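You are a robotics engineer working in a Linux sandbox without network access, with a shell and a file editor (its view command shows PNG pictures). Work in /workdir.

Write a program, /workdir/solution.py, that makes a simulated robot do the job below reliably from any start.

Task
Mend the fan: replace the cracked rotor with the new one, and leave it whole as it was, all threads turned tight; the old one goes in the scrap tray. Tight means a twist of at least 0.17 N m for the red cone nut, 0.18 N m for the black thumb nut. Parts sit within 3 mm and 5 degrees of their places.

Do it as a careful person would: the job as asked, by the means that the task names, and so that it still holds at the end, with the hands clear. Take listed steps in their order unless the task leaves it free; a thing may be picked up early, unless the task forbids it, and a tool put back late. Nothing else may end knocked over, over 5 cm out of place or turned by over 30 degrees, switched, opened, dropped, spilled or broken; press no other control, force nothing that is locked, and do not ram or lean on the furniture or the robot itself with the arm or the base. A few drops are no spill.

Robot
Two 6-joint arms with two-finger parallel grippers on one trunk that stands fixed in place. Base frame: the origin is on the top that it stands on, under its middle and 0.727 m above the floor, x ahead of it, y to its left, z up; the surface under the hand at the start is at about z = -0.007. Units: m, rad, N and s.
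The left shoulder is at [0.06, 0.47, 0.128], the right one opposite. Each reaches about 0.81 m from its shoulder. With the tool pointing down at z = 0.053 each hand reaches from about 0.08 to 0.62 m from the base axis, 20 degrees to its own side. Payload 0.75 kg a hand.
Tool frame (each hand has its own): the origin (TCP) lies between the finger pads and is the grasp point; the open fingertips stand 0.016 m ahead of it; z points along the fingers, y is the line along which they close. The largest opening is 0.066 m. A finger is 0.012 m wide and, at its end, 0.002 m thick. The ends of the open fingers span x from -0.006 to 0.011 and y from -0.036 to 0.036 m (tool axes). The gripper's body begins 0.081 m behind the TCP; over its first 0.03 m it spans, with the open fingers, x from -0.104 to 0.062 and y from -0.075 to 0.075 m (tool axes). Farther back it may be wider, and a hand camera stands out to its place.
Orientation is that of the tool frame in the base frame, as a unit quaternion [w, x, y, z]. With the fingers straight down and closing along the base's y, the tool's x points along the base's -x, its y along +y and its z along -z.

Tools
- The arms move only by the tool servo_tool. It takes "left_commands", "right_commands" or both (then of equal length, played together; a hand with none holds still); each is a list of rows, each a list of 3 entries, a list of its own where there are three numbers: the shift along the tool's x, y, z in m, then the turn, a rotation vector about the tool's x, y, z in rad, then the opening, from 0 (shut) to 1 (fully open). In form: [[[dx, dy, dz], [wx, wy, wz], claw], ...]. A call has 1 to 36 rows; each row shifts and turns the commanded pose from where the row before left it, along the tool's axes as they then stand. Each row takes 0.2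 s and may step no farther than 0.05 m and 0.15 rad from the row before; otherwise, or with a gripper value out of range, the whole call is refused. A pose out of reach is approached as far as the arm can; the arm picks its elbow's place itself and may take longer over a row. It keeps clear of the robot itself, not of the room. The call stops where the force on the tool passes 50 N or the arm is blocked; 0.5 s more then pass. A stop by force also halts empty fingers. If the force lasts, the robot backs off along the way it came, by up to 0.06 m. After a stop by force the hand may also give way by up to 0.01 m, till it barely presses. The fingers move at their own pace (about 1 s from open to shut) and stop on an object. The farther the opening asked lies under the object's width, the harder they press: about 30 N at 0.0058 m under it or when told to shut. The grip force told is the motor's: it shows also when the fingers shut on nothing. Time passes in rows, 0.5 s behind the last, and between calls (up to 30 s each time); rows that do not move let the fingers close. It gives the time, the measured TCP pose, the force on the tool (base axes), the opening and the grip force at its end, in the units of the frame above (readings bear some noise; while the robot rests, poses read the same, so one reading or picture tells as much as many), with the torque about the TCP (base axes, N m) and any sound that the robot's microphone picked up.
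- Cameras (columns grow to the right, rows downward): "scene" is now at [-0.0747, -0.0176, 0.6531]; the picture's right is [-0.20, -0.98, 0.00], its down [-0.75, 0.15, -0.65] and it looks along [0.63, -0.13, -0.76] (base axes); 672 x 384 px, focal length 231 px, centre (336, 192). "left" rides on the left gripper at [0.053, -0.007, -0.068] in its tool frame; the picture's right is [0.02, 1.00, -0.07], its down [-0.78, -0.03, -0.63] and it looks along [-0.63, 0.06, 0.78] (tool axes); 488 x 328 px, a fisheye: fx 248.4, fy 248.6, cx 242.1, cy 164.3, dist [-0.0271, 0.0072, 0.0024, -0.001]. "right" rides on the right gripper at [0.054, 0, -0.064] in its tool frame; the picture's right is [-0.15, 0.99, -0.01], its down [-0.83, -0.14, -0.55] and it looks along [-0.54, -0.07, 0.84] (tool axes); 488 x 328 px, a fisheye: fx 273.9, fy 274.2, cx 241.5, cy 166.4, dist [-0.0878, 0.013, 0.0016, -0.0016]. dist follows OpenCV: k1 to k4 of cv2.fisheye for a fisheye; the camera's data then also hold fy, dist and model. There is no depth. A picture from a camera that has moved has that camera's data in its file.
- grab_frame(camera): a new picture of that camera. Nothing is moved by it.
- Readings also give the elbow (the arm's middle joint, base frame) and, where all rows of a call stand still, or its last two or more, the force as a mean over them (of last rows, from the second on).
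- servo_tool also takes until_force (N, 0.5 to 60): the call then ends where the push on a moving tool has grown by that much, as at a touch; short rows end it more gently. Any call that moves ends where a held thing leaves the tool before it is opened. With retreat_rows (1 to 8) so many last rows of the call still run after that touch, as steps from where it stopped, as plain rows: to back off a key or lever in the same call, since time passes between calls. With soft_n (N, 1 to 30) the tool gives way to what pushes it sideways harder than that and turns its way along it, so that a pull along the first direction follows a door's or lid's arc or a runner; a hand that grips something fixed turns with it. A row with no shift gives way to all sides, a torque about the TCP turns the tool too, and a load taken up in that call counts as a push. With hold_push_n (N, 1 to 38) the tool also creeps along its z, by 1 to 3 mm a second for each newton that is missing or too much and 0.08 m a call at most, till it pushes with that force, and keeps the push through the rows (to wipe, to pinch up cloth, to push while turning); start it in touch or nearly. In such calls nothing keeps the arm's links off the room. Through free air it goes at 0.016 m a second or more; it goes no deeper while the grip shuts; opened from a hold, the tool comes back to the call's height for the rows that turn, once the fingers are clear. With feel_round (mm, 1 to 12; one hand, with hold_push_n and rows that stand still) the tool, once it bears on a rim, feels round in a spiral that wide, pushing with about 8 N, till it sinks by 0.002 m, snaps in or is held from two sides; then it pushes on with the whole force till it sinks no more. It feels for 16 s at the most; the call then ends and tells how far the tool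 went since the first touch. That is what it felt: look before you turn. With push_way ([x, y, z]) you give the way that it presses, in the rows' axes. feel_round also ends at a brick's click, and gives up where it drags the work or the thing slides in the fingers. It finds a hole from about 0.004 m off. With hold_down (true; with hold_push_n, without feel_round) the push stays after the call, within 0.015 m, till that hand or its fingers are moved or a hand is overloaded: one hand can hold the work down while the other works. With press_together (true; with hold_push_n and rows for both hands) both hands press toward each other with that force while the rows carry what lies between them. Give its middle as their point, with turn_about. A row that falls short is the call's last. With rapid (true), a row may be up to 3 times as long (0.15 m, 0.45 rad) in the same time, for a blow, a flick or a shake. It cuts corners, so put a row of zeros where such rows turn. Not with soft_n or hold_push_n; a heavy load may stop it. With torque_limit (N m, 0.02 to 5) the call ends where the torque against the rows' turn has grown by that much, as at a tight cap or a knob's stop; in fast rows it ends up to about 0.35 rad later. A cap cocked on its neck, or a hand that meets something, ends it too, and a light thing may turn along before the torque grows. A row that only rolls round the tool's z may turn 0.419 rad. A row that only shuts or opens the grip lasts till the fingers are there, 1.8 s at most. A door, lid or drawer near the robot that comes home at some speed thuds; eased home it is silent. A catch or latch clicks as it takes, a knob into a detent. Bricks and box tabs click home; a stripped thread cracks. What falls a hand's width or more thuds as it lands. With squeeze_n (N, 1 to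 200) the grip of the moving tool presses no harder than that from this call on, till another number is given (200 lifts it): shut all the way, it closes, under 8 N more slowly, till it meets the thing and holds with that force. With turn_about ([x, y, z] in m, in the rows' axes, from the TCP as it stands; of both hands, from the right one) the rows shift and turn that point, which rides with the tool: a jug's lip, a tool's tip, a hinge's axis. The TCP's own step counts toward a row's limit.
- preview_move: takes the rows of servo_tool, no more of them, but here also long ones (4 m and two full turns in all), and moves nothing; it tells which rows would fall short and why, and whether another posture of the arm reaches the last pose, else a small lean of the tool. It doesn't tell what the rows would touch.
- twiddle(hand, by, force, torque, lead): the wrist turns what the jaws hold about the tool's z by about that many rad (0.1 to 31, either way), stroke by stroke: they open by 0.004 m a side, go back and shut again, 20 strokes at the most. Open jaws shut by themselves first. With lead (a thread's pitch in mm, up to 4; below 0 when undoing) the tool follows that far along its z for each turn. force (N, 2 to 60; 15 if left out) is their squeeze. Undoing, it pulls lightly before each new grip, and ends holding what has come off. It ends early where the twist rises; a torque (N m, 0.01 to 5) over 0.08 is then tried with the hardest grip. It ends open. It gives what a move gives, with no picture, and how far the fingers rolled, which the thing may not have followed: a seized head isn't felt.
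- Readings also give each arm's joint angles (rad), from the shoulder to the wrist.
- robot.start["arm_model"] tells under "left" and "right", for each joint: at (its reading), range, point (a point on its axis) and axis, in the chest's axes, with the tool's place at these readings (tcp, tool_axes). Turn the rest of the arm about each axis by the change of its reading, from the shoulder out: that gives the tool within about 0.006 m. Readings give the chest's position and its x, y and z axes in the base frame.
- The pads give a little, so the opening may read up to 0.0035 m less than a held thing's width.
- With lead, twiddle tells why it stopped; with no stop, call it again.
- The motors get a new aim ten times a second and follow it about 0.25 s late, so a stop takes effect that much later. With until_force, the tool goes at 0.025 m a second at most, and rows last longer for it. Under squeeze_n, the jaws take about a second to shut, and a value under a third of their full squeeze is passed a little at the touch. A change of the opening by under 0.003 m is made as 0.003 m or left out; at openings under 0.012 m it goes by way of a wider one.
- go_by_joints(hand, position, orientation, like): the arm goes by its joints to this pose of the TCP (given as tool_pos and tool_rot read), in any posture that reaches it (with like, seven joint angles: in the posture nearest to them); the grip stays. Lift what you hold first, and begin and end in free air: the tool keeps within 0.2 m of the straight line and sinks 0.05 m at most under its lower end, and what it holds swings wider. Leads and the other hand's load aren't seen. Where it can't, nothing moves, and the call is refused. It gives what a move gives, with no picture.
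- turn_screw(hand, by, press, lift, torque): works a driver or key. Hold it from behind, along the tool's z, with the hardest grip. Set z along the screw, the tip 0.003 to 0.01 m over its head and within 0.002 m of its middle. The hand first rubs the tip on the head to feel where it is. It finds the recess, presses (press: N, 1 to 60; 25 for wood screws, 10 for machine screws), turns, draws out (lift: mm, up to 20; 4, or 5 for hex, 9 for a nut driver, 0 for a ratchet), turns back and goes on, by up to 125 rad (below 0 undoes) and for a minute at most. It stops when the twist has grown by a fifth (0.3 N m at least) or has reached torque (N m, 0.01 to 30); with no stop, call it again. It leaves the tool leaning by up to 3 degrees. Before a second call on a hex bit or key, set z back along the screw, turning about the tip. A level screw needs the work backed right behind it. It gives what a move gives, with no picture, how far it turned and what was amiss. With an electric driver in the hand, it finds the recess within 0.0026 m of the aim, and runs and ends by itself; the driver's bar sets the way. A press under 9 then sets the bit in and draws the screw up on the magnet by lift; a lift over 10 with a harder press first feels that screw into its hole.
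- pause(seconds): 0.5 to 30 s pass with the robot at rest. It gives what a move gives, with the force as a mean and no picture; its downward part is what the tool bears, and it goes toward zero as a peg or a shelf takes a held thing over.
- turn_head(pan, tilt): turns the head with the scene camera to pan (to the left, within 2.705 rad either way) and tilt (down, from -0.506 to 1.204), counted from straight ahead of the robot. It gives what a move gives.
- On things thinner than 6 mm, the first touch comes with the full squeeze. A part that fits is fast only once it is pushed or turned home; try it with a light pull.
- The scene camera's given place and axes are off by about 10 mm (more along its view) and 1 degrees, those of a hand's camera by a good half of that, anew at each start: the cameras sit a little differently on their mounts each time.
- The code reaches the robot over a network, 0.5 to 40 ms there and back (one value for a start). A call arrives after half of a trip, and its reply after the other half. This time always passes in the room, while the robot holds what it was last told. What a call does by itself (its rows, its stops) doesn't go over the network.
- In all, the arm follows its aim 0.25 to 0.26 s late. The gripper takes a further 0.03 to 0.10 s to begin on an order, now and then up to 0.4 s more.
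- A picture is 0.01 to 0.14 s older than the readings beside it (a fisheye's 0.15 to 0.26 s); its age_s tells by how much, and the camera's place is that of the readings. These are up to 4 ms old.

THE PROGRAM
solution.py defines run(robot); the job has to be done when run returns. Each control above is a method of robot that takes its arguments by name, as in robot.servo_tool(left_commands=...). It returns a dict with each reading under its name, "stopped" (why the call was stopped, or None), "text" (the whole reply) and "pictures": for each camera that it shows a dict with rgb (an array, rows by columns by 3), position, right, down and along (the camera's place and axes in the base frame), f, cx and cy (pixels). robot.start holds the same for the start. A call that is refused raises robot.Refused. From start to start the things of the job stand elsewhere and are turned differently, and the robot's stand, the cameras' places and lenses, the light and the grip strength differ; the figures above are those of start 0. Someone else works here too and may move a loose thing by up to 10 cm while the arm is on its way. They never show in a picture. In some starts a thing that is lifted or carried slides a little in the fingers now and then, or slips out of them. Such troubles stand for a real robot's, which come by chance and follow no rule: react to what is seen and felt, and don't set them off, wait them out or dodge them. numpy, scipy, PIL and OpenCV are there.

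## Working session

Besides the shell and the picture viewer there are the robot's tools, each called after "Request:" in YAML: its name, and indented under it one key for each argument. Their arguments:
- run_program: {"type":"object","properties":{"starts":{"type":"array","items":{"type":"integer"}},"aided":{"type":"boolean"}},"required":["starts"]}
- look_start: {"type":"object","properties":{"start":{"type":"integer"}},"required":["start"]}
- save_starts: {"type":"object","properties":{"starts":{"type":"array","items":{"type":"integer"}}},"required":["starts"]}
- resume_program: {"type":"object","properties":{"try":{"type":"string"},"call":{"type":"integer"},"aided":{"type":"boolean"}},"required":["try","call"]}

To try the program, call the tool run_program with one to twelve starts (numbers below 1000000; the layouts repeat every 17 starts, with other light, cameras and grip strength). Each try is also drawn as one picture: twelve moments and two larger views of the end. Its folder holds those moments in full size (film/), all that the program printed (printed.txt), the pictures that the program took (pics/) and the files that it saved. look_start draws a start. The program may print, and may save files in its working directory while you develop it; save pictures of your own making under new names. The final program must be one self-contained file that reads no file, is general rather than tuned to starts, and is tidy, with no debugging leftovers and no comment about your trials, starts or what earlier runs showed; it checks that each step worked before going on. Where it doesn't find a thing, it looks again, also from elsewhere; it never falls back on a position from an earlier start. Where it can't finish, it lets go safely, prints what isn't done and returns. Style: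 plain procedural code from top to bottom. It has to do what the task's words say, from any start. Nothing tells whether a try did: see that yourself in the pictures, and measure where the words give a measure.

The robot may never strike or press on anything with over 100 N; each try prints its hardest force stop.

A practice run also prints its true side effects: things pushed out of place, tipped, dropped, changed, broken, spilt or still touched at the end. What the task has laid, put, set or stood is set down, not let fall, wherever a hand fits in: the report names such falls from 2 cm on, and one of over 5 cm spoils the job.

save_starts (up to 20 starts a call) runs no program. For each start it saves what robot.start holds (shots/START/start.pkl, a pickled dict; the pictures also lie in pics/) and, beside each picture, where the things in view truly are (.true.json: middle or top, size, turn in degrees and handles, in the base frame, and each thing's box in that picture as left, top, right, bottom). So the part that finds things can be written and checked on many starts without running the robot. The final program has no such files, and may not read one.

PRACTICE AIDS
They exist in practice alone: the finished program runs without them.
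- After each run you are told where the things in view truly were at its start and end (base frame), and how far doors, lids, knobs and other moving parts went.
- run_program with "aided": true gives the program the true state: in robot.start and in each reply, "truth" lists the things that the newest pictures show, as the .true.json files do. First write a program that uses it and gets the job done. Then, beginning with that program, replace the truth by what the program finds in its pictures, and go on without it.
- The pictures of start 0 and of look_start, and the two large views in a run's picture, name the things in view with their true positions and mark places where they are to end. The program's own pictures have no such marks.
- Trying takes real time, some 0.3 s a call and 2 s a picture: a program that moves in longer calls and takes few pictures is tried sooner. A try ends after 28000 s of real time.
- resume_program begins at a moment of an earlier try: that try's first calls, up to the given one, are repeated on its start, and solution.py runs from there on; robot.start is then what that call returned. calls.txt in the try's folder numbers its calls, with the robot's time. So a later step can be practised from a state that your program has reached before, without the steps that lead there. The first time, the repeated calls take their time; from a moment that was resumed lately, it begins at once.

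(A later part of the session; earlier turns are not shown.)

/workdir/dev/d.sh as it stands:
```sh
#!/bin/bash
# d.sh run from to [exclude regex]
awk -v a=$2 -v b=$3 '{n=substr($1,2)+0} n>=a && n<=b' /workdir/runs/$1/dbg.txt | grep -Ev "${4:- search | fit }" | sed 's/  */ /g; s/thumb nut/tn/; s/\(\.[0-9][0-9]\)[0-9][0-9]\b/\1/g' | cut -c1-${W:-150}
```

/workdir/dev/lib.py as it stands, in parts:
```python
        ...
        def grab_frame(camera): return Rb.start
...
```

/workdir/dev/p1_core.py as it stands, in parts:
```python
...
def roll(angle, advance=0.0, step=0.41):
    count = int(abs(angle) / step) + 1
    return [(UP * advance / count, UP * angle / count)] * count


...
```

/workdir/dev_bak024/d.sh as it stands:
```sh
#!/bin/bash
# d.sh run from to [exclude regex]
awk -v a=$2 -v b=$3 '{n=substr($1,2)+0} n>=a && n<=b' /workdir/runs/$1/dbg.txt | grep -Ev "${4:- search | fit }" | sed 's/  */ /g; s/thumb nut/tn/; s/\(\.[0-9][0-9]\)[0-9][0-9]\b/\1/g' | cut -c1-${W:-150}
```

```bash
cd /workdir/dev; sed -n 494,510p ../runs/033_start58/calls.txt | tr '\n' ';'; cat > ../solution.py <<'E'
def show(robot, r, tag):
    g = robot.grab_frame(camera="left")
    print(tag, r["time_s"], r["left_tool_pos"], r["left_tool_rot"], r["left_wrist_force"], r["left_gripper_width"], r["left_grip_force"],
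          [(t["centre"], t["yaw"], t["tilt"]) for t in g["truth"] if "centre" in t and "thumb" in t["name"] and t["centre"][1] > 0.23])
def run(robot):
    z = [0, 0, 0]
    show(robot, robot.start, "start")
    show(robot, robot.servo_tool(left_commands=[[z, z, 0.637]]), "open")
E
```

```text
494 805.9 s grab_frame;495 807.1 s servo_tool;496 810.6 s servo_tool;497 810.6 s grab_frame;498 811.8 s servo_tool;499 813.9 s servo_tool;500 813.9 s grab_frame;501 815.5 s servo_tool;502 817.0 s servo_tool;503 818.2 s servo_tool;504 819.1 s servo_tool;505 819.8 s servo_tool;506 821.7 s servo_tool;507 824.2 s servo_tool;508 824.9 s go_by_joints;509 825.0 s grab_frame;510 828.4 s servo_tool;
```

Request:
resume_program:
  try: "033_start58"
  call: 505
  aided: true

```text
start 58: the program ran to its end; ended at 821 s after 3 calls; force stops 0; side effects: vent frame is still touched; vent nut1 is still touched; picture: runs/039_start58/film.png
truly, at the start (base frame, m): exhaust fan frame middle [0.318, 0.085, 0.05], turned -93.0 degrees; new rotor middle [0.174, -0.156, 0.018], turned 12.0 degrees; wire guard middle [0.318, 0.085, 0.098], turned -93.0 degrees; red cone nut middle [0.318, 0.085, 0.076], turned -93.0 degrees; black thumb nut middle [0.246, 0.165, 0.089], turned -93.0 degrees; black thumb nut middle [0.39, 0.005, 0.089], turned -93.0 degrees; cracked rotor middle [0.318, 0.083, 0.052], turned -93.0 degrees; scrap tray top [0.369, -0.26, 0.011], turned 10.0 degrees; fan repair board middle [0.33, 0.05, 0.003], turned -91.0 degrees; scrap tray middle [0.369, -0.26, 0.018], turned -170.0 degrees; exhaust fan leaflet middle [0.6, 0.06, 0.131], turned -91.0 degrees
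truly, at the end (base frame, m): exhaust fan frame middle [0.303, 0.025, 0.05], turned -24.0 degrees; new rotor middle [0.306, 0.026, 0.052], turned 21.0 degrees; wire guard middle [0.303, 0.024, 0.098], turned -24.0 degrees; red cone nut middle [0.303, 0.025, 0.076], turned -134.0 degrees; black thumb nut middle [0.218, 0.211, 0.015], turned 34.0 degrees; black thumb nut middle [0.213, 0.269, 0.016], turned 13.0 degrees; cracked rotor middle [0.372, -0.26, 0.023], turned -62.0 degrees; fan repair board middle [0.33, 0.051, 0.003], turned -91.0 degrees; scrap tray middle [0.37, -0.258, 0.018], turned -170.0 degrees; exhaust fan leaflet middle [0.6, 0.06, 0.131], turned -91.0 degrees
start 819.8 [0.2177, 0.2702, 0.0272] [-0.003, 0.458, 0.889, -0.017] [-0.9, 0.5, 0.3] 0.024 30.7 [([0.219, 0.274, 0.015], 14.0, 0)]
open 820.7 [0.2182, 0.2707, 0.0271] [-0.003, 0.458, 0.889, -0.015] [-0.8, 2.8, -1.4] 0.042 0.0 [([0.213, 0.269, 0.016], 13.0, 1)]
```

```bash
cd /workdir/dev; cat > ../solution.py <<'E'
def show(robot, r, tag):
    g = robot.grab_frame(camera="left")
    print(tag, r["time_s"], r["left_gripper_width"], r["left_grip_force"],
          [(t["centre"], t["yaw"], t["tilt"]) for t in g["truth"] if "centre" in t and "thumb" in t["name"] and t["centre"][1] > 0.23])
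def run(robot):
    z = [0, 0, 0]
    show(robot, robot.start, "start")
    for w in (0.0241, 0.0225, 0.021, 0.0195, 0.0):
        if w < 0.0215: robot.servo_tool(left_commands=[[z, z, 0.0241 / 0.066]])
        show(robot, robot.servo_tool(left_commands=[[z, z, w / 0.066]] * 2), w)
        show(robot, robot.servo_tool(left_commands=[[z, z, 0.637]]), "  open")
E
```

```text
(no output)
```

Request:
resume_program:
  try: "033_start58"
  call: 503
  aided: true

```text
start 58: the program ran to its end; ended at 832 s after 24 calls; force stops 0; side effects: vent frame is still touched; vent nut1 is still touched; picture: runs/040_start58/film.png
truly, at the start (base frame, m): exhaust fan frame middle [0.318, 0.085, 0.05], turned -93.0 degrees; new rotor middle [0.174, -0.156, 0.018], turned 12.0 degrees; wire guard middle [0.318, 0.085, 0.098], turned -93.0 degrees; red cone nut middle [0.318, 0.085, 0.076], turned -93.0 degrees; black thumb nut middle [0.246, 0.165, 0.089], turned -93.0 degrees; black thumb nut middle [0.39, 0.005, 0.089], turned -93.0 degrees; cracked rotor middle [0.318, 0.083, 0.052], turned -93.0 degrees; scrap tray top [0.369, -0.26, 0.011], turned 10.0 degrees; fan repair board middle [0.33, 0.05, 0.003], turned -91.0 degrees; scrap tray middle [0.369, -0.26, 0.018], turned -170.0 degrees; exhaust fan leaflet middle [0.6, 0.06, 0.131], turned -91.0 degrees
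truly, at the end (base frame, m): exhaust fan frame middle [0.303, 0.025, 0.05], turned -24.0 degrees; new rotor middle [0.306, 0.026, 0.052], turned 21.0 degrees; wire guard middle [0.303, 0.024, 0.098], turned -24.0 degrees; red cone nut middle [0.303, 0.025, 0.076], turned -134.0 degrees; black thumb nut middle [0.218, 0.211, 0.015], turned 34.0 degrees; black thumb nut middle [0.213, 0.268, 0.016], turned 8.0 degrees; cracked rotor middle [0.372, -0.26, 0.023], turned -62.0 degrees; fan repair board middle [0.33, 0.051, 0.003], turned -91.0 degrees; scrap tray middle [0.37, -0.258, 0.018], turned -170.0 degrees; exhaust fan leaflet middle [0.6, 0.06, 0.131], turned -91.0 degrees
start 818.2 0.0423 0.0 [([0.219, 0.275, 0.015], 14.0, 0)]
0.0241 820.2 0.024 30.9 [([0.219, 0.274, 0.015], 14.0, 0)]
  open 821.3 0.042 0.0 [([0.213, 0.268, 0.016], 13.0, 0)]
0.0225 822.8 0.0243 14.3 [([0.219, 0.274, 0.015], 13.0, 0)]
  open 823.7 0.0423 0.0 [([0.213, 0.268, 0.016], 12.0, 1)]
0.021 825.6 0.024 19.5 [([0.22, 0.273, 0.016], 11.0, 0)]
  open 826.5 0.042 0.0 [([0.213, 0.268, 0.016], 11.0, 1)]
0.0195 828.3 0.0237 32.5 [([0.22, 0.273, 0.016], 10.0, 0)]
  open 829.4 0.0417 0.1 [([0.226, 0.278, 0.016], 9.0, 5)]
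0.0 831.3 0.024 31.2 [([0.219, 0.274, 0.015], 8.0, 0)]
  open 832.2 0.042 0.1 [([0.213, 0.268, 0.016], 8.0, 0)]
```

```bash
cd /workdir/dev; cat > c0.py <<'E'
import numpy as np
from scipy.spatial.transform import Rotation
Z = [0, 0, 0]
S = {}
def nut(r):
    c = [t for t in r.get("truth") or [] if "centre" in t and "thumb" in t["name"] and t["centre"][1] > 0.235]
    return c[0] if c else None
def rel(r):
    t = nut(r) or nut(S['robot'].grab_frame(camera="left"))
    R = Rotation.from_quat(np.roll(r["left_tool_rot"], -1)).as_matrix()
    return np.round((np.array(t["centre"]) - r["left_tool_pos"]) @ R * 1e3, 1), t, np.degrees(np.arctan2(R[1, 1], R[0, 1]))
def show(r, tag):
    d, t, yaw = rel(r)
    print(tag, "w", r["left_gripper_width"], "G", r["left_grip_force"], "Fz", r["left_wrist_force"][2], d, "z", t["centre"][2], "yaw", round(t["yaw"] - yaw), "tilt", t["tilt"])
    return d
def go(rows, **k): return S['robot'].servo_tool(left_commands=rows, **k)
O = 0.637
E
cat c0.py - > ../solution.py <<'E'
def run(robot):
    S['robot'] = robot
    show(robot.start, "start")
    show(go([[Z, Z, 0.0241 / 0.066]]), "touch")
    show(go([[Z, Z, 0]]), "shut")
    show(go([[Z, Z, O]]), "open")
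    robot.grab_frame(camera="left")
    show(go([[Z, Z, O]] * 15), "wait")
    show(go([[[0, 0, -0.004], Z, O]] * 4), "up")
    robot.grab_frame(camera="left")
    show(go([[Z, Z, O]] * 25), "wait")
    show(go([[Z, Z, O]] * 25), "wait")
    show(go([[[0, 0, 0.004], Z, O]] * 4), "back")
    for i in range(4):
        show(go([[[0, 0, 0.003], Z, O]]), "down")
    show(go([[[0, 0, -0.004], Z, O]] * 7), "up")
    robot.grab_frame(camera="left")
E
```

```text
(no output)
```

Request:
resume_program:
  try: "033_start58"
  call: 503
  aided: true

```text
start 58: the program ran to its end; ended at 843 s after 16 calls; force stops 0; side effects: vent frame is still touched; picture: runs/041_start58/film.png
truly, at the start (base frame, m): exhaust fan frame middle [0.318, 0.085, 0.05], turned -93.0 degrees; new rotor middle [0.174, -0.156, 0.018], turned 12.0 degrees; wire guard middle [0.318, 0.085, 0.098], turned -93.0 degrees; red cone nut middle [0.318, 0.085, 0.076], turned -93.0 degrees; black thumb nut middle [0.246, 0.165, 0.089], turned -93.0 degrees; black thumb nut middle [0.39, 0.005, 0.089], turned -93.0 degrees; cracked rotor middle [0.318, 0.083, 0.052], turned -93.0 degrees; scrap tray top [0.369, -0.26, 0.011], turned 10.0 degrees; fan repair board middle [0.33, 0.05, 0.003], turned -91.0 degrees; scrap tray middle [0.369, -0.26, 0.018], turned -170.0 degrees; exhaust fan leaflet middle [0.6, 0.06, 0.131], turned -91.0 degrees
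truly, at the end (base frame, m): exhaust fan frame middle [0.303, 0.025, 0.05], turned -24.0 degrees; new rotor middle [0.306, 0.026, 0.052], turned 21.0 degrees; wire guard middle [0.303, 0.024, 0.098], turned -24.0 degrees; red cone nut middle [0.303, 0.025, 0.076], turned -134.0 degrees; black thumb nut middle [0.218, 0.211, 0.015], turned 34.0 degrees; black thumb nut middle [0.217, 0.265, 0.015], turned 13.0 degrees; cracked rotor middle [0.372, -0.26, 0.023], turned -62.0 degrees; fan repair board middle [0.33, 0.051, 0.003], turned -91.0 degrees; scrap tray middle [0.37, -0.258, 0.018], turned -170.0 degrees; exhaust fan leaflet middle [0.6, 0.06, 0.131], turned -91.0 degrees
start w 0.0423 G 0.0 Fz -0.9 [ 4.1  3.9 12.1] z 0.015 yaw -21 tilt 0
touch w 0.0246 G 12.4 Fz -0.5 [ 2.5  3.7 12. ] z 0.015 yaw -21 tilt 0
shut w 0.024 G 30.9 Fz 0.5 [ 2.6  3.6 12. ] z 0.015 yaw -21 tilt 0
open w 0.042 G 0.0 Fz -2.1 [ 1.7 -4.9 11.2] z 0.016 yaw -21 tilt 1
wait w 0.042 G 0.0 Fz -1.4 [ 1.7 -4.9 11.2] z 0.016 yaw -22 tilt 1
up w 0.042 G 0.1 Fz -3.4 [ 2.3 -4.4 11.8] z 0.028 yaw -22 tilt 1
wait w 0.042 G 0.1 Fz -3.9 [ 1.4 -3.9 11.6] z 0.029 yaw -22 tilt 0
wait w 0.042 G 0.1 Fz -3.7 [ 1.4 -3.9 11.7] z 0.029 yaw -22 tilt 0
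back w 0.042 G 0.1 Fz 1.6 [ 1.8 -4.2 11.4] z 0.02 yaw -22 tilt 1
down w 0.042 G 0.0 Fz 2.8 [ 1.3 -4.1 11.4] z 0.017 yaw -23 tilt 1
down w 0.042 G 0.1 Fz 2.5 [ 1.9 -4.2 11. ] z 0.015 yaw -23 tilt 0
down w 0.042 G 0.2 Fz 13.9 [ 2.  -4.2  9.4] z 0.015 yaw -23 tilt 0
down w 0.042 G 0.0 Fz 23.3 [ 1.9 -4.1  9.4] z 0.015 yaw -23 tilt 0
up w 0.042 G 0.2 Fz -3.3 [-5.7 -2.8 24.7] z 0.015 yaw -22 tilt 0
```

```bash
cd /workdir/dev; cat c0.py - > ../solution.py <<'E'
def pose(r):
    return np.array(r["left_tool_pos"]), Rotation.from_quat(np.roll(r["left_tool_rot"], -1)).as_matrix()
def run(robot):
    S['robot'] = robot
    r = robot.start
    f = open("map.txt", "w")
    p, R = pose(r)
    bias = R @ np.array([-0.0007, 0.0037, 0])
    rng = np.random.default_rng(1)
    trials = [(-21, 3.3, 12)] + [(y, 3.3, 12) for y in range(-45, 6, 4)] + [(-21, x, 12) for x in (-1.5, 0, 1.5, 5, 6.5, 8)] + [(-21, 3.3, z) for z in (10.5, 13.5, 15, 17, 19)]
    trials += [(rng.uniform(-45, 15), rng.uniform(-1, 7), rng.uniform(10.5, 18)) for _ in range(70)]
    for yaw, x, z in trials:
        for k in range(5):
            d, t, hy = rel(r); p, R = pose(r)
            if t["tilt"] > 30: print("tipped"); return
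            miss = (np.array(t["centre"]) - bias - p) @ R - np.array([x, 0, z]) / 1e3
            turn = -np.radians((t["yaw"] - hy - yaw + 180) % 360 - 180)
            if k and np.abs(miss).max() < 0.0009 and abs(turn) < 0.02: break
            n = int(max(abs(turn) / 0.14, np.abs(miss).max() / 0.004)) + 1
            r = go([[(miss / n).tolist(), [0, 0, turn / n], O]] * n)
        go([[Z, Z, 0.0241 / 0.066]]); r = go([[Z, Z, 0]])
        d0, t0, hy = rel(r); w = r["left_gripper_width"]; p, R = pose(r)
        r = go([[Z, Z, O]]); d1, t1, _ = rel(r)
        moved = (np.array(t1["centre"]) - t0["centre"]) @ R[:, 1] * 1e3
        print(round(t0["yaw"] - hy, 1), *np.round(d0 - bias @ R * 1e3, 1), w, round(moved, 1), *np.round(np.degrees(R[2, :2]), 1), file=f, flush=True)
        if abs(moved) > 4:
            go([[[0, 0, 0.003], Z, O]] * 3)
            r = go([[[0, 0.003 * np.sign(moved), 0], Z, 0.8]] + [[[0, 0, -0.003], Z, 0.8]] * 3)
            d2, t2, _ = rel(r)
            print("#  freed?", d1, d2, file=f, flush=True)
E
```

```text
(no output)
```

Request:
resume_program:
  try: "033_start58"
  call: 503
  aided: true

```text
start 58: the program ran to its end; ended at 1388 s after 616 calls; force stops 0; side effects: vent frame is still touched; picture: runs/042_start58/film.png
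truly, at the start (base frame, m): exhaust fan frame middle [0.318, 0.085, 0.05], turned -93.0 degrees; new rotor middle [0.174, -0.156, 0.018], turned 12.0 degrees; wire guard middle [0.318, 0.085, 0.098], turned -93.0 degrees; red cone nut middle [0.318, 0.085, 0.076], turned -93.0 degrees; black thumb nut middle [0.246, 0.165, 0.089], turned -93.0 degrees; black thumb nut middle [0.39, 0.005, 0.089], turned -93.0 degrees; cracked rotor middle [0.318, 0.083, 0.052], turned -93.0 degrees; scrap tray top [0.369, -0.26, 0.011], turned 10.0 degrees; fan repair board middle [0.33, 0.05, 0.003], turned -91.0 degrees; scrap tray middle [0.369, -0.26, 0.018], turned -170.0 degrees; exhaust fan leaflet middle [0.6, 0.06, 0.131], turned -91.0 degrees
truly, at the end (base frame, m): exhaust fan frame middle [0.303, 0.025, 0.05], turned -24.0 degrees; new rotor middle [0.306, 0.026, 0.052], turned 21.0 degrees; wire guard middle [0.304, 0.024, 0.098], turned -24.0 degrees; red cone nut middle [0.303, 0.025, 0.076], turned -133.0 degrees; black thumb nut middle [0.219, 0.211, 0.015], turned 34.0 degrees; black thumb nut middle [0.232, 0.287, 0.015], turned 19.0 degrees; cracked rotor middle [0.373, -0.26, 0.023], turned -62.0 degrees; fan repair board middle [0.331, 0.051, 0.003], turned -91.0 degrees; scrap tray middle [0.37, -0.258, 0.018], turned -170.0 degrees; exhaust fan leaflet middle [0.6, 0.06, 0.131], turned -91.0 degrees
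```

```bash
cd /workdir; cat runs/042_start58/map.txt
```

```text
-20.8 3.7 -0.4 11.8 0.024 -7.8 -0.7 -1.8
#  freed? [ 3.1 -4.4 11.4] [ 0.1  0.1 11.4]
-45.1 3.1 1.0 12.8 0.0243 0.0 0.0 -1.9
-41.0 3.6 0.5 12.0 0.0243 -7.8 -0.2 -1.8
#  freed? [ 3.2 -3.8 12.2] [ 2.  -1.   9.9]
-36.5 3.9 0.9 13.7 0.0243 0.0 0.1 -1.6
-32.1 1.4 0.6 10.7 0.024 0.0 -0.2 -1.8
-29.0 2.7 0.4 12.5 0.024 -9.9 -0.5 -1.7
#  freed? [ 1.2 -4.4 11.9] [ 0.3 -1.   9.9]
-25.9 4.1 0.6 11.8 0.024 0.0 -0.9 -2.0
-20.4 4.6 0.1 11.8 0.024 0.0 -1.1 -2.0
-16.6 2.8 0.8 12.0 0.024 0.0 -1.1 -2.0
-13.1 3.8 0.4 11.9 0.024 0.0 -1.5 -1.9
-8.7 2.2 0.6 11.9 0.024 0.0 -1.0 -1.9
-5.2 3.1 0.4 12.0 0.024 0.0 -1.4 -1.7
-1.2 2.3 -0.0 11.5 0.0243 0.0 -1.3 -1.7
3.0 2.7 0.4 12.4 0.0243 0.0 -1.3 -1.5
-21.3 -1.9 0.5 12.0 0.0237 -8.6 -0.7 -2.0
#  freed? [-3.2 -4.5 12.3] [-3.1 -0.2 10. ]
-21.0 -0.7 0.0 10.3 0.024 0.0 -0.6 -2.0
-21.5 1.1 0.2 11.9 0.024 0.0 -0.5 -2.2
-21.2 5.2 0.3 12.7 0.024 -7.8 -0.6 -2.1
#  freed? [ 3.9 -5.  11.8] [2.4 0.1 9.7]
-21.1 9.2 0.7 12.9 0.0243 0.0 -0.9 -2.1
-21.5 5.1 1.0 10.6 0.024 0.0 0.2 -2.1
-20.7 2.0 1.1 10.1 0.024 0.0 0.4 -1.9
-21.1 3.9 1.0 14.1 0.0243 0.0 0.7 -1.8
-21.2 3.9 0.6 14.3 0.0243 0.0 0.8 -2.1
-20.8 1.3 1.2 16.1 0.0243 0.0 0.2 -2.1
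-20.9 6.4 0.3 19.7 0.0243 0.0 -0.4 -2.1
-14.1 5.8 0.2 10.2 0.0237 0.0 -0.6 -1.9
11.9 3.3 0.1 15.0 0.0243 0.0 -0.9 -1.7
4.0 1.4 0.2 13.1 0.0243 0.0 -0.8 -1.9
-44.0 5.6 0.7 14.3 0.0243 0.0 1.0 -1.8
-25.1 5.0 0.8 11.7 0.0237 0.0 -0.1 -1.8
-18.5 0.2 0.9 13.6 0.024 -0.5 0.1 -2.0
-32.0 2.3 1.7 16.1 0.024 0.0 0.5 -1.9
-28.0 2.1 1.0 17.1 0.024 0.0 0.7 -1.9
12.8 3.9 -0.7 14.0 0.0243 0.0 -1.0 -1.6
-29.2 1.8 1.4 17.5 0.024 0.0 0.5 -2.1
-13.7 -0.0 0.6 14.3 0.024 0.0 -0.2 -2.0
1.4 5.7 -0.4 17.8 0.0243 0.0 -0.8 -2.0
-42.3 3.0 0.6 13.7 0.0243 0.0 0.5 -2.1
-41.7 5.3 1.4 17.5 0.0243 0.0 1.0 -1.9
-9.2 0.6 0.7 17.7 0.024 0.0 -0.4 -2.1
-13.7 3.6 0.8 14.7 0.024 0.0 -0.0 -2.1
-36.5 5.9 1.0 15.8 0.0243 0.0 0.6 -2.0
3.3 0.2 0.0 16.0 0.0243 0.0 -0.7 -2.2
-33.6 -1.5 1.5 17.2 0.024 0.0 0.8 -1.9
5.8 6.2 0.3 14.3 0.0243 0.0 -0.7 -2.0
-28.5 -2.5 0.9 14.9 0.024 0.0 0.7 -2.1
-1.5 6.9 -0.2 12.6 0.0243 0.0 -0.4 -1.9
-32.2 3.6 0.6 15.4 0.024 0.0 0.6 -1.8
13.9 -1.2 0.0 13.9 0.024 0.0 -0.4 -1.9
8.6 2.6 0.2 13.1 0.0243 0.0 -1.0 -1.7
-43.7 7.9 1.6 17.4 0.0243 0.0 0.4 -1.9
3.9 5.0 0.1 14.6 0.0243 0.0 -0.6 -1.7
-30.4 5.2 0.5 11.6 0.024 0.0 0.0 -2.0
6.0 0.4 0.4 18.4 0.0243 0.0 -0.5 -2.2
-35.1 4.4 1.1 13.1 0.0243 0.0 1.1 -1.7
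-3.4 -0.1 -0.0 13.8 0.024 0.0 -0.2 -2.0
-44.8 0.6 1.4 13.5 0.0243 0.0 1.4 -1.5
-38.5 4.5 0.6 13.9 0.0243 0.0 1.0 -1.7
-1.2 6.4 -0.1 13.7 0.0243 0.0 -0.4 -1.9
6.6 3.7 -0.2 16.6 0.0243 0.0 -0.8 -1.9
-25.5 0.8 0.4 10.7 0.0237 0.0 0.6 -2.0
14.5 1.5 -0.6 12.2 0.024 -9.0 -0.7 -1.9
#  freed? [ 2.7 -6.1 11.5] [ 2.2  1.  11.5]
-40.6 0.6 1.2 16.4 0.0243 0.0 1.3 -1.5
-2.0 -1.9 0.8 12.2 0.024 -7.6 -0.2 -2.0
#  freed? [-2.3 -4.1 11.7] [-2.8  0.4 10.5]
-19.8 4.3 0.8 13.4 0.0243 0.0 0.5 -1.8
-8.6 4.9 0.5 15.5 0.024 0.0 0.6 -1.9
-24.2 3.2 0.6 12.6 0.024 0.0 0.4 -1.9
-38.7 1.4 1.4 12.6 0.0243 0.0 1.1 -1.6
-26.6 3.2 0.7 15.9 0.0243 0.0 0.6 -2.0
14.6 7.0 -0.7 17.6 0.024 0.0 -0.8 -1.8
0.5 2.7 -0.0 17.0 0.0243 0.0 -0.2 -1.8
-4.3 2.9 -0.1 10.5 0.024 0.0 -0.7 -1.9
-15.1 0.1 0.3 12.2 0.024 8.6 0.6 -1.8
#  freed? [-0.3 12.5 10.9] [-1.6 11.3  9.2]
-13.4 5.0 0.4 13.0 0.024 0.0 0.8 -1.8
0.6 1.3 -0.0 10.2 0.0243 0.0 0.5 -2.0
12.9 2.8 -0.4 13.8 0.0243 0.0 -0.2 -1.8
5.6 -0.0 -0.1 15.6 0.0243 0.0 0.4 -2.2
-33.9 -0.6 1.0 11.2 0.024 0.0 1.2 -1.5
7.3 3.1 0.3 18.1 0.0243 0.0 0.6 -2.3
-7.6 2.3 0.3 12.7 0.024 0.0 0.4 -1.9
-26.9 3.5 1.1 18.0 0.0243 0.0 1.5 -1.5
-32.3 8.8 0.1 16.3 0.024 0.8 1.4 -1.3
-23.2 3.6 0.0 13.2 0.0243 0.0 1.2 -1.6
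-22.2 -0.2 0.9 9.7 0.024 0.0 1.2 -1.5
-15.5 7.1 0.6 12.9 0.024 0.0 1.1 -1.6
-0.4 1.1 -0.0 12.9 0.0243 0.0 0.7 -1.9
9.3 -1.3 -0.1 12.1 0.024 0.0 0.3 -2.0
15.0 3.1 -0.2 17.3 0.024 0.0 0.2 -2.1
-8.3 6.4 0.2 15.8 0.024 0.0 0.3 -1.7
-24.5 4.5 0.3 11.6 0.024 0.0 1.5 -1.5
-17.6 -0.3 0.2 13.6 0.024 0.0 1.9 -1.7
-37.5 -0.7 1.5 13.9 0.0243 0.0 2.1 -1.2
-21.4 6.2 0.2 15.4 0.0243 -0.1 1.4 -1.5
6.9 4.5 -0.5 14.8 0.0243 0.0 0.6 -1.8
-28.0 4.2 0.7 11.7 0.024 8.6 0.9 -1.6
#  freed? [ 3.2 12.4 11.5] [3.1 6.3 9.6]
```

```bash
cd /workdir/dev; for a in "024_start19 528 545" "024_start24 538 548" "032_start49 630 640" "025_start41 238 248" "025_start41 264 276" "025_start33 278 290" "032_start47 280 288" "032_start43 228 237"; do echo $a; W=150 ./d.sh $a | grep " nut \| down" | grep -v "CHECK\| grip"; done; python3 - <<'E'
import glob,re,numpy as np,collections
D=collections.defaultdict(list)
for d in sorted(glob.glob('../runs/032_*')):
    for l in open(d+'/dbg.txt'):
        m=re.match(r'\[\d+ \d+s\] nut (\w+) .*?\[(.*?)\] \[(.*?)\]',l)
        if m: D[m[1]].append([float(x) for x in m[3].split()])
for k,v in D.items():
    v=np.array(v); print(k,len(v),np.percentile(v[:,2],[1,5,25,50,75,95,99]).round(1))
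E
cat slides.py; python3 - <<'E'
import glob,os
r='033_start58'
calls=[l.split() for l in open(f'../runs/{r}/calls.txt')]
pics=[os.path.basename(f)[:3] for f in sorted(glob.glob(f'../runs/{r}/pics/*.png'))][3:]
it=iter(pics); out=[]
for c in calls:
    p=next(it) if c[3].startswith('grab') else ''
    if 375<=int(c[0])<=402: out.append(f"{c[0]}:{c[1]}:{c[3][:2]}{p}")
print(' '.join(out))
E
```

```text
024_start19 528 545
[529 952s] nut near tn [ 0.2 -0.1 5.7] [ 0.2 -1.8 0.6] ([0.195, -0.02, 0.097], 135.0, 0)
[534 962s] nut near tn [0. 0.1 4.9] [ 1.3 0. -0.5] ([0.195, -0.021, 0.096], -166.0, 0)
[538 970s] nut near tn [-0.8 -3.7 4.1] [ 3.3 3.2 -0.9] ([0.194, -0.024, 0.096], -109.0, 0)
[544 982s] nut near tn [-1.3 -8.1 3.1] [ 2. 4.7 -0.4] ([0.193, -0.028, 0.095], -51.0, 0)
024_start24 538 548
[542 937s] nut near tn [ 0.6 -1. 5.9] [ 0.2 0.3 -0.8] ([0.21, -0.004, 0.095], 127.0, 0)
[546 946s] nut near tn [-1.9 -7.9 5.2] [ 1.7 7.7 -1.2] ([0.207, -0.011, 0.094], -133.0, 0)
032_start49 630 640
[633 1030s] nut near tn 0.004 0.68 [0.7 0.5 3.5] [ 0.5 -0.9 0.1] ([0.192, -0.016, 0.097], -52.0, 0)
[638 1040s] nut near tn 0.004 0.68 [-0.6 -3.5 3. ] [ 1.1 5. -0. ] ([0.191, -0.019, 0.096], 7.0, 0)
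025_start41 238 248
[238 416s] nut cone nut 0.004 0.68 [-0.6 0.2 -0.4] [ 2.4 -2.8 1.3] ([0.31, 0.026, 0.076], -28.0, 0)
[242 425s] nut cone nut 0.004 0.68 [-0.2 0.1 0.5] [-2.4 -2. 0.7] ([0.311, 0.026, 0.077], -68.0, 0)
[246 434s] nut cone nut 0.004 0.68 None None ([0.304, 0.025, 0.077], -135.0, 0)
[246 434s] nut cone nut 0.012 0.68 [-6.7 -0.6 1.5] [7.7 0.5 1.4] ([0.304, 0.025, 0.077], -135.0, 0)
025_start41 264 276
[264 477s] nut cone nut 0.004 0.68 [-6.8 -0.2 5.5] [-0.2 0.2 3.4] ([0.304, 0.026, 0.081], 25.0, 0)
[267 485s] nut cone nut 0.004 0.68 [-6.8 -0.1 5.4] [0.2 0.7 4.1] ([0.304, 0.025, 0.081], -15.0, 0)
[274 496s] nut cone nut 0.004 0.68 None None ([0.31, 0.033, 0.085], 145.0, 12)
[274 496s] nut cone nut 0.012 0.68 None None ([0.31, 0.033, 0.085], 145.0, 12)
[274 496s] nut cone nut 0.004 0.35 None None ([0.31, 0.033, 0.085], 145.0, 12)
[274 496s] TROUBLE taking off the cone nut the cone nut is not on its thread
025_start33 278 290
[284 505s] hold cone nut 0 0.97 [ 2.2 0.3 17.9] was [ 2.6 0. 17.7] [-0.01 -0.04] ([0.202, 0.363, 0.045], 2.0, 0)
[287 509s] down [ 1. -0.9 -0.9] F[-0.1, 0.4, 5.6] T0.02
032_start47 280 288
[281 473s] nut cone nut 0.004 0.68 [-3. 0.9 5. ] [ 1.6 0. -0.6] ([0.295, 0.023, 0.075], 134.0, 0)
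[287 484s] nut cone nut 0.004 0.68 None None ([0.29, 0.022, 0.076], 89.0, 0)
[287 484s] nut cone nut 0.005 0.68 [-9. 0.5 6.1] [6.9 1.8 0.3] ([0.29, 0.022, 0.076], 89.0, 0)
032_start43 228 237
[231 388s] nut cone nut 0.004 0.68 [-0.8 0.1 -0.4] [ 2.7 -2.7 0.9] ([0.3, 0.024, 0.067], -24.0, 0)
[236 399s] nut cone nut 0.004 0.68 [-4. -0.4 0.5] [ 4.7 2. -0. ] ([0.297, 0.023, 0.068], -65.0, 0)
near 196 [-1.9 -0.9  1.   2.5  3.5  4.4  5. ]
far 197 [-1.8 -1.3  1.   2.2  3.4  4.6  5.5]
cone 197 [-1.2 -0.6  0.6  2.   2.7  3.9  5.5]
import sys,glob,pickle,numpy as np
from scipy.spatial.transform import Rotation as R
tot=0
for d in sorted(sum([glob.glob(f'../runs/{a}*') for a in sys.argv[1:]],[])):
    try: L=pickle.load(open(d+'/log.pkl','rb'))
    except Exception as e: continue
    N=len(open(d+'/calls.txt').read().strip().split('\n'));base=N-len(L)
    for h in('left','right'):
        prev=None
        for i,(n,k,r) in enumerate(L):
            if n=='grab_frame' or not r.get('truth'): continue
            if r['stopped'] and 'left the tool' in r['stopped'] and h+'_commands' in k: print(d[8:],i+base+1,h,'SLIP',prev and prev[0])
            if r[h+'_grip_force']<5 or r[h+'_gripper_width']<0.01: prev=None;continue
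            p=np.array(r[h+'_tool_pos']);Rm=R.from_quat(np.roll(r[h+'_tool_rot'],-1)).as_matrix()
            T=[t for t in r['truth'] if 'centre' in t and any(w in t['name'] for w in('nut','rotor','guard'))]
            w=r[h+'_gripper_width']
            T=[t for t in T if (('rotor' in t['name'])==(w>0.036))]
            T.sort(key=lambda t:np.linalg.norm(t['centre']-p))
            if not T or np.linalg.norm(T[0]['centre']-p)>0.045: continue
            t=T[0];cur=(t['name'],(t['centre']-p)@Rm*1e3,t['tilt'],p)
            if prev and prev[0]==cur[0] and np.linalg.norm(prev[3]-p)>0.012 and (np.linalg.norm(cur[1]-prev[1])>3.5 or abs(cur[2]-prev[2])>3): print(d[8:],i+base+1,h,cur[0],(cur[1]-prev[1]).round(0),prev[2],cur[2],'move',((p-prev[3])*1e3).round(0))
            prev=cur
375:606.3:se 376:609.2:se 377:610.0:go 378:612.3:se 379:616.4:se 380:616.4:gr427 381:618.6:se 382:620.1:se 383:622.6:go 384:624.4:se 385:625.9:se 386:628.4:se 387:629.1:se 388:632.4:se 389:632.4:gr436 390:633.6:se 391:635.7:se 392:635.7:gr439 393:637.3:se 394:638.6:se 395:639.5:se 396:640.2:se 397:642.2:se 398:644.7:se 399:645.4:go 400:645.4:gr448 401:649.4:se 402:651.5:se
```

```bash
cd /workdir/dev; python3 slides.py 024 025 032 | grep -i "nut\|SLIP" | head -40; sed 's/"thumb" in t\["name"\] and t\["centre"\]\[1\] > 0.235/"cone" in t["name"]/; s/^O = 0.637/O = 0.714/' ../solution.py | python3 -c "
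import sys,re
s=sys.stdin.read()
s=re.sub(r'    trials = .*\n    trials \+= .*\n', '    d, t, hy = rel(r); y0 = t[\"yaw\"] - hy; print(d, y0)\n    trials = [(y0 + rng.uniform(-20, 20), rng.uniform(-1, 6), z) for z in np.linspace(14.5, 6.0, 100)]\n', s)
s=s.replace('0.0241','0.0291').replace('< 0.0009 and abs(turn) < 0.02','< 0.002 and abs(miss[2]) < 0.001 and abs(turn) < 0.1')
print(s)" > c1.py; cp c1.py ../solution.py; tail -32 c1.py
```

```text
024_start17 151 left black thumb nut [10. 14.  2.] 1 0 move [ 12. 221.  -0.]
024_start17 214 left black thumb nut [ 6. 11.  0.] 1 0 move [-177.  209.   -2.]
024_start17 289 left red cone nut [ 5. 10.  6.] 1 0 move [-63. 353.  -1.]
024_start17 362 left red cone nut [ 3.  4. -2.] 0 1 move [  60. -350.   -3.]
024_start19 120 left black thumb nut [-6. 16.  0.] 0 0 move [  8. 233.  -1.]
024_start19 177 left black thumb nut [-4. 13. -0.] 0 0 move [-195.  211.   -3.]
024_start19 258 left red cone nut [-5. 15.  0.] 1 0 move [-162.  231.   -4.]
024_start19 333 left red cone nut [-1.  6. -1.] 0 0 move [ -5.  -2. 138.]
024_start19 334 left red cone nut [ 0. -7.  0.] 0 0 move [ 160. -223.    1.]
024_start19 447 left black thumb nut [-0.  4.  0.] 0 0 move [ -3.  -2. 108.]
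024_start19 450 left black thumb nut [-0. -6.  0.] 0 0 move [ 193. -207.   -0.]
024_start19 515 left black thumb nut [ 0.  4. -0.] 0 0 move [ -3.  -2. 108.]
024_start22 120 left black thumb nut [11. 16.  1.] 0 0 move [  6. 219.  -4.]
024_start22 180 left black thumb nut [ 8. 14.  1.] 0 0 move [-196.  210.    0.]
024_start22 258 left red cone nut [13. 15.  0.] 1 0 move [-168.  232.   -1.]
024_start24 119 left black thumb nut [-2.  8. -1.] 0 0 move [ 12. 229.  -0.]
024_start24 184 left black thumb nut [-2.  8.  3.] 0 0 move [-184.  213.   -2.]
024_start24 258 left red cone nut [-2.  7. -1.] 1 0 move [-79. 345.  -0.]
024_start24 259 left SLIP red cone nut
024_start25 146 left black thumb nut [8. 3. 2.] 0 1 move [ 52. 246.  -2.]
024_start25 210 left black thumb nut [6. 3. 1.] 1 0 move [-168.  244.   -1.]
024_start25 292 left red cone nut [6. 7. 2.] 1 0 move [153. 162.   3.]
024_start25 473 left black thumb nut [ 1.  4. -1.] 0 0 move [ 166. -241.    1.]
024_start25 549 left black thumb nut [ 2.  3. -3.] 0 0 move [ -51. -244.   -2.]
024_start26 119 left black thumb nut [-4.  1. -0.] 0 0 move [ -8. 207.   1.]
024_start26 255 left red cone nut [-3.  3.  0.] 1 0 move [-94. 347.  -2.]
024_start26 519 left SLIP black thumb nut
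024_start26 544 left SLIP black thumb nut
024_start27 145 left black thumb nut [ -4. -11.  -0.] 1 0 move [ 30. 229.  -3.]
024_start27 202 left black thumb nut [-1. -7. -1.] 0 0 move [-134.  219.    2.]
024_start27 282 left red cone nut [-1. -8. -0.] 1 0 move [-46. 349.  -1.]
024_start28 123 left black thumb nut [14. 22.  0.] 0 0 move [-16. 201.  -3.]
024_start28 185 left black thumb nut [10. 18.  1.] 0 0 move [-209.  201.   -2.]
024_start28 267 left red cone nut [ 7. 15.  2.] 0 0 move [-79. 353.  -2.]
024_start28 348 left red cone nut [ 5.  9. -1.] 0 0 move [  76. -348.   -3.]
024_start28 470 left black thumb nut [-1.  4. -1.] 0 0 move [ 203. -194.   -3.]
024_start29 149 left black thumb nut [17. 24.  2.] 1 0 move [ 10. 232.  -5.]
024_start29 216 left black thumb nut [ 9. 20.  1.] 1 3 move [-157.  200.    0.]
024_start29 292 left red cone nut [10. 19.  2.] 1 0 move [-90. 326.  -2.]
024_start29 323 right SLIP cracked rotor
O = 0.714
def pose(r):
    return np.array(r["left_tool_pos"]), Rotation.from_quat(np.roll(r["left_tool_rot"], -1)).as_matrix()
def run(robot):
    S['robot'] = robot
    r = robot.start
    f = open("map.txt", "w")
    p, R = pose(r)
    bias = R @ np.array([-0.0007, 0.0037, 0])
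    rng = np.random.default_rng(1)
    d, t, hy = rel(r); y0 = t["yaw"] - hy; print(d, y0)
    trials = [(y0 + rng.uniform(-20, 20), rng.uniform(-1, 6), z) for z in np.linspace(14.5, 6.0, 100)]
    for yaw, x, z in trials:
        for k in range(5):
            d, t, hy = rel(r); p, R = pose(r)
            if t["tilt"] > 30: print("tipped"); return
            miss = (np.array(t["centre"]) - bias - p) @ R - np.array([x, 0, z]) / 1e3
            turn = -np.radians((t["yaw"] - hy - yaw + 180) % 360 - 180)
            if k and np.abs(miss).max() < 0.002 and abs(miss[2]) < 0.001 and abs(turn) < 0.1: break
            n = int(max(abs(turn) / 0.14, np.abs(miss).max() / 0.004)) + 1
            r = go([[(miss / n).tolist(), [0, 0, turn / n], O]] * n)
        go([[Z, Z, 0.0291 / 0.066]]); r = go([[Z, Z, 0]])
        d0, t0, hy = rel(r); w = r["left_gripper_width"]; p, R = pose(r)
        r = go([[Z, Z, O]]); d1, t1, _ = rel(r)
        moved = (np.array(t1["centre"]) - t0["centre"]) @ R[:, 1] * 1e3
        print(round(t0["yaw"] - hy, 1), *np.round(d0 - bias @ R * 1e3, 1), w, round(moved, 1), *np.round(np.degrees(R[2, :2]), 1), file=f, flush=True)
        if abs(moved) > 4:
            go([[[0, 0, 0.003], Z, O]] * 3)
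            r = go([[[0, 0.003 * np.sign(moved), 0], Z, 0.8]] + [[[0, 0, -0.003], Z, 0.8]] * 3)
            d2, t2, _ = rel(r)
            print("#  freed?", d1, d2, file=f, flush=True)
```

Request:
resume_program:
  try: "033_start58"
  call: 394
  aided: true

```text
start 58: the program ran to its end; ended at 1077 s after 466 calls; force stops 0; side effects: vent frame is still touched; picture: runs/043_start58/film.png
truly, at the start (base frame, m): exhaust fan frame middle [0.318, 0.085, 0.05], turned -93.0 degrees; new rotor middle [0.174, -0.156, 0.018], turned 12.0 degrees; wire guard middle [0.318, 0.085, 0.098], turned -93.0 degrees; red cone nut middle [0.318, 0.085, 0.076], turned -93.0 degrees; black thumb nut middle [0.246, 0.165, 0.089], turned -93.0 degrees; black thumb nut middle [0.39, 0.005, 0.089], turned -93.0 degrees; cracked rotor middle [0.318, 0.083, 0.052], turned -93.0 degrees; scrap tray top [0.369, -0.26, 0.011], turned 10.0 degrees; fan repair board middle [0.33, 0.05, 0.003], turned -91.0 degrees; scrap tray middle [0.369, -0.26, 0.018], turned -170.0 degrees; exhaust fan leaflet middle [0.6, 0.06, 0.131], turned -91.0 degrees
truly, at the end (base frame, m): exhaust fan frame middle [0.303, 0.025, 0.05], turned -24.0 degrees; new rotor middle [0.306, 0.026, 0.052], turned 21.0 degrees; wire guard middle [0.374, 0.281, 0.027], turned 14.0 degrees; red cone nut middle [0.212, 0.331, 0.019], turned 52.0 degrees; black thumb nut middle [0.218, 0.211, 0.015], turned 34.0 degrees; black thumb nut middle [0.219, 0.274, 0.015], turned 14.0 degrees; cracked rotor middle [0.373, -0.261, 0.023], turned -62.0 degrees; scrap tray top [0.37, -0.259, 0.011], turned 10.0 degrees; fan repair board middle [0.331, 0.051, 0.003], turned -91.0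 degrees; scrap tray middle [0.37, -0.259, 0.018], turned -170.0 degrees; exhaust fan leaflet middle [0.6, 0.06, 0.131], turned -91.0 degrees
[4.1 3.1 7.2] -5.270894428499815
```

```bash
cd /workdir; grep -B1 "^#" runs/043_start58/map.txt | grep -v "^--"; python3 - <<'E'
import numpy as np
for r in ('042','043'):
    a=np.loadtxt(f'runs/{r}_start58/map.txt'); c=np.abs(a[:,5])>4
    print(r,' '.join(f"{z:.1f}:{c[(a[:,3]>=z)&(a[:,3]<z+.5)].sum()}/{((a[:,3]>=z)&(a[:,3]<z+.5)).sum()}" for z in np.arange(np.floor(a[:,3].min()),a[:,3].max(),.5)))
E
```

```text
-13.6 4.1 -0.4 7.8 0.0288 -7.6 -0.6 -1.6
#  freed? [ 2.5 -4.5  8. ] [ 1.6 -2.8  6.2]
-18.7 2.9 0.3 7.7 0.0291 -8.5 -0.4 -1.7
#  freed? [ 0.9 -4.6  7.9] [-1.9 -3.   5.9]
-10.5 5.7 0.1 7.9 0.0288 8.6 -0.6 -1.4
#  freed? [ 4.5 12.2  7.7] [5.9 8.7 6.4]
-4.4 1.0 -0.0 7.8 0.0291 7.9 -1.0 -1.5
#  freed? [ 1.1 12.   5.4] [0.2 8.  6.6]
042 9.0:0/0 9.5:0/1 10.0:0/4 10.5:0/4 11.0:0/1 11.5:2/11 12.0:5/9 12.5:2/10 13.0:0/6 13.5:0/11 14.0:0/6 14.5:0/4 15.0:0/3 15.5:0/5 16.0:0/5 16.5:0/1 17.0:0/5 17.5:0/5 18.0:0/3 18.5:0/0 19.0:0/0 19.5:0/1
043 5.0:0/1 5.5:0/0 6.0:0/5 6.5:0/3 7.0:0/8 7.5:4/7 8.0:0/3 8.5:0/8 9.0:0/6 9.5:0/5 10.0:0/5 10.5:0/6 11.0:0/4 11.5:0/4 12.0:0/8 12.5:0/8 13.0:0/3 13.5:0/6 14.0:0/4 14.5:0/5 15.0:0/0 15.5:0/0 16.0:0/1
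```

```bash
cd /workdir/dev; python3 - <<'E'
import glob,re,numpy as np,collections
D=collections.defaultdict(list)
for d in sorted(glob.glob('../runs/024_*')+glob.glob('../runs/025_*')+glob.glob('../runs/032_*')):
    first=False
    for l in open(d+'/dbg.txt'):
        if 'CHECK' in l: step=l.split('CHECK')[1].split()[0]
        if ' pull ' in l: first=True
        m=re.match(r'\[(\d+) \d+s\] hold (.*?) \d [\d.]+ \[(.*?)\] was \[(.*?)\] \[(.*?)\]',l)
        if m:
            now,was,t=[np.array([float(x) for x in m[i].split()]) for i in (3,4,5)]
            if first and 'nut' in m[2]: D[step,m[2][-9:]].append([was[2],now[2]])
            first=False
            if np.abs(now-was).max()>2.2: print(d[8:],m[1],m[2],(now-was).round(1),t.round())
for k,v in D.items():
    v=np.array(v)-16; print(k,len(v),'by arm',np.percentile(v[:,0],[0,10,50,90,100]).round(1),'seen',np.percentile(v[:,1],[0,10,50,90,100]).round(1))
E
```

```text
024_start17 236 guard [0.3 0.3 4.7] [-0. -0.]
024_start17 291 cone nut [0.  0.2 4.1] [-0.  0.]
024_start19 420 guard [-0.5  2.8  1.3] [ 0. -5.]
024_start24 186 far thumb nut [-1.1  0.2  3.8] [-0.  0.]
024_start29 63 new rotor [1.7 0.2 2.4] [-0.  0.]
024_start29 218 far thumb nut [-4.   0.2  1.5] [ 2. -2.]
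024_start31 232 guard [1.6 0.2 4.6] [-1.  1.]
024_start31 436 guard [ 0.  -0.1  3.3] [-1.  0.]
024_start31 536 near thumb nut [ 1.1 -0.1  2.3] [-1.  0.]
032_start41 340 new rotor [-0.2  0.1  5.6] [-0. -0.]
032_start47 243 guard [0.4 0.1 2.6] [-0. -0.]
032_start48 64 new rotor [0.9 0.1 7.1] [ 1. -0.]
032_start48 247 guard [0.5 0.2 4.7] [-0.  0.]
032_start48 493 guard [0.  0.  7.3] [-0.  0.]
032_start50 365 new rotor [ 2.3  0.1 -0.6] [ 0. -1.]
('taking', 'thumb nut') 70 by arm [1.6 2.4 3.4 4.4 5.6] seen [2.4 3.1 4.  5.3 7.6]
('taking', 'cone nut') 33 by arm [1.7 2.4 3.5 4.3 5.4] seen [1.9 2.4 3.5 4.6 7.9]
('tightening', 'thumb nut') 65 by arm [1.9 2.3 2.9 3.5 4.2] seen [1.9 2.8 3.4 4.2 4.7]
('tightening', 'cone nut') 23 by arm [2.4 2.6 2.9 4.  4.4] seen [1.9 2.2 3.  4.1 4.4]
```

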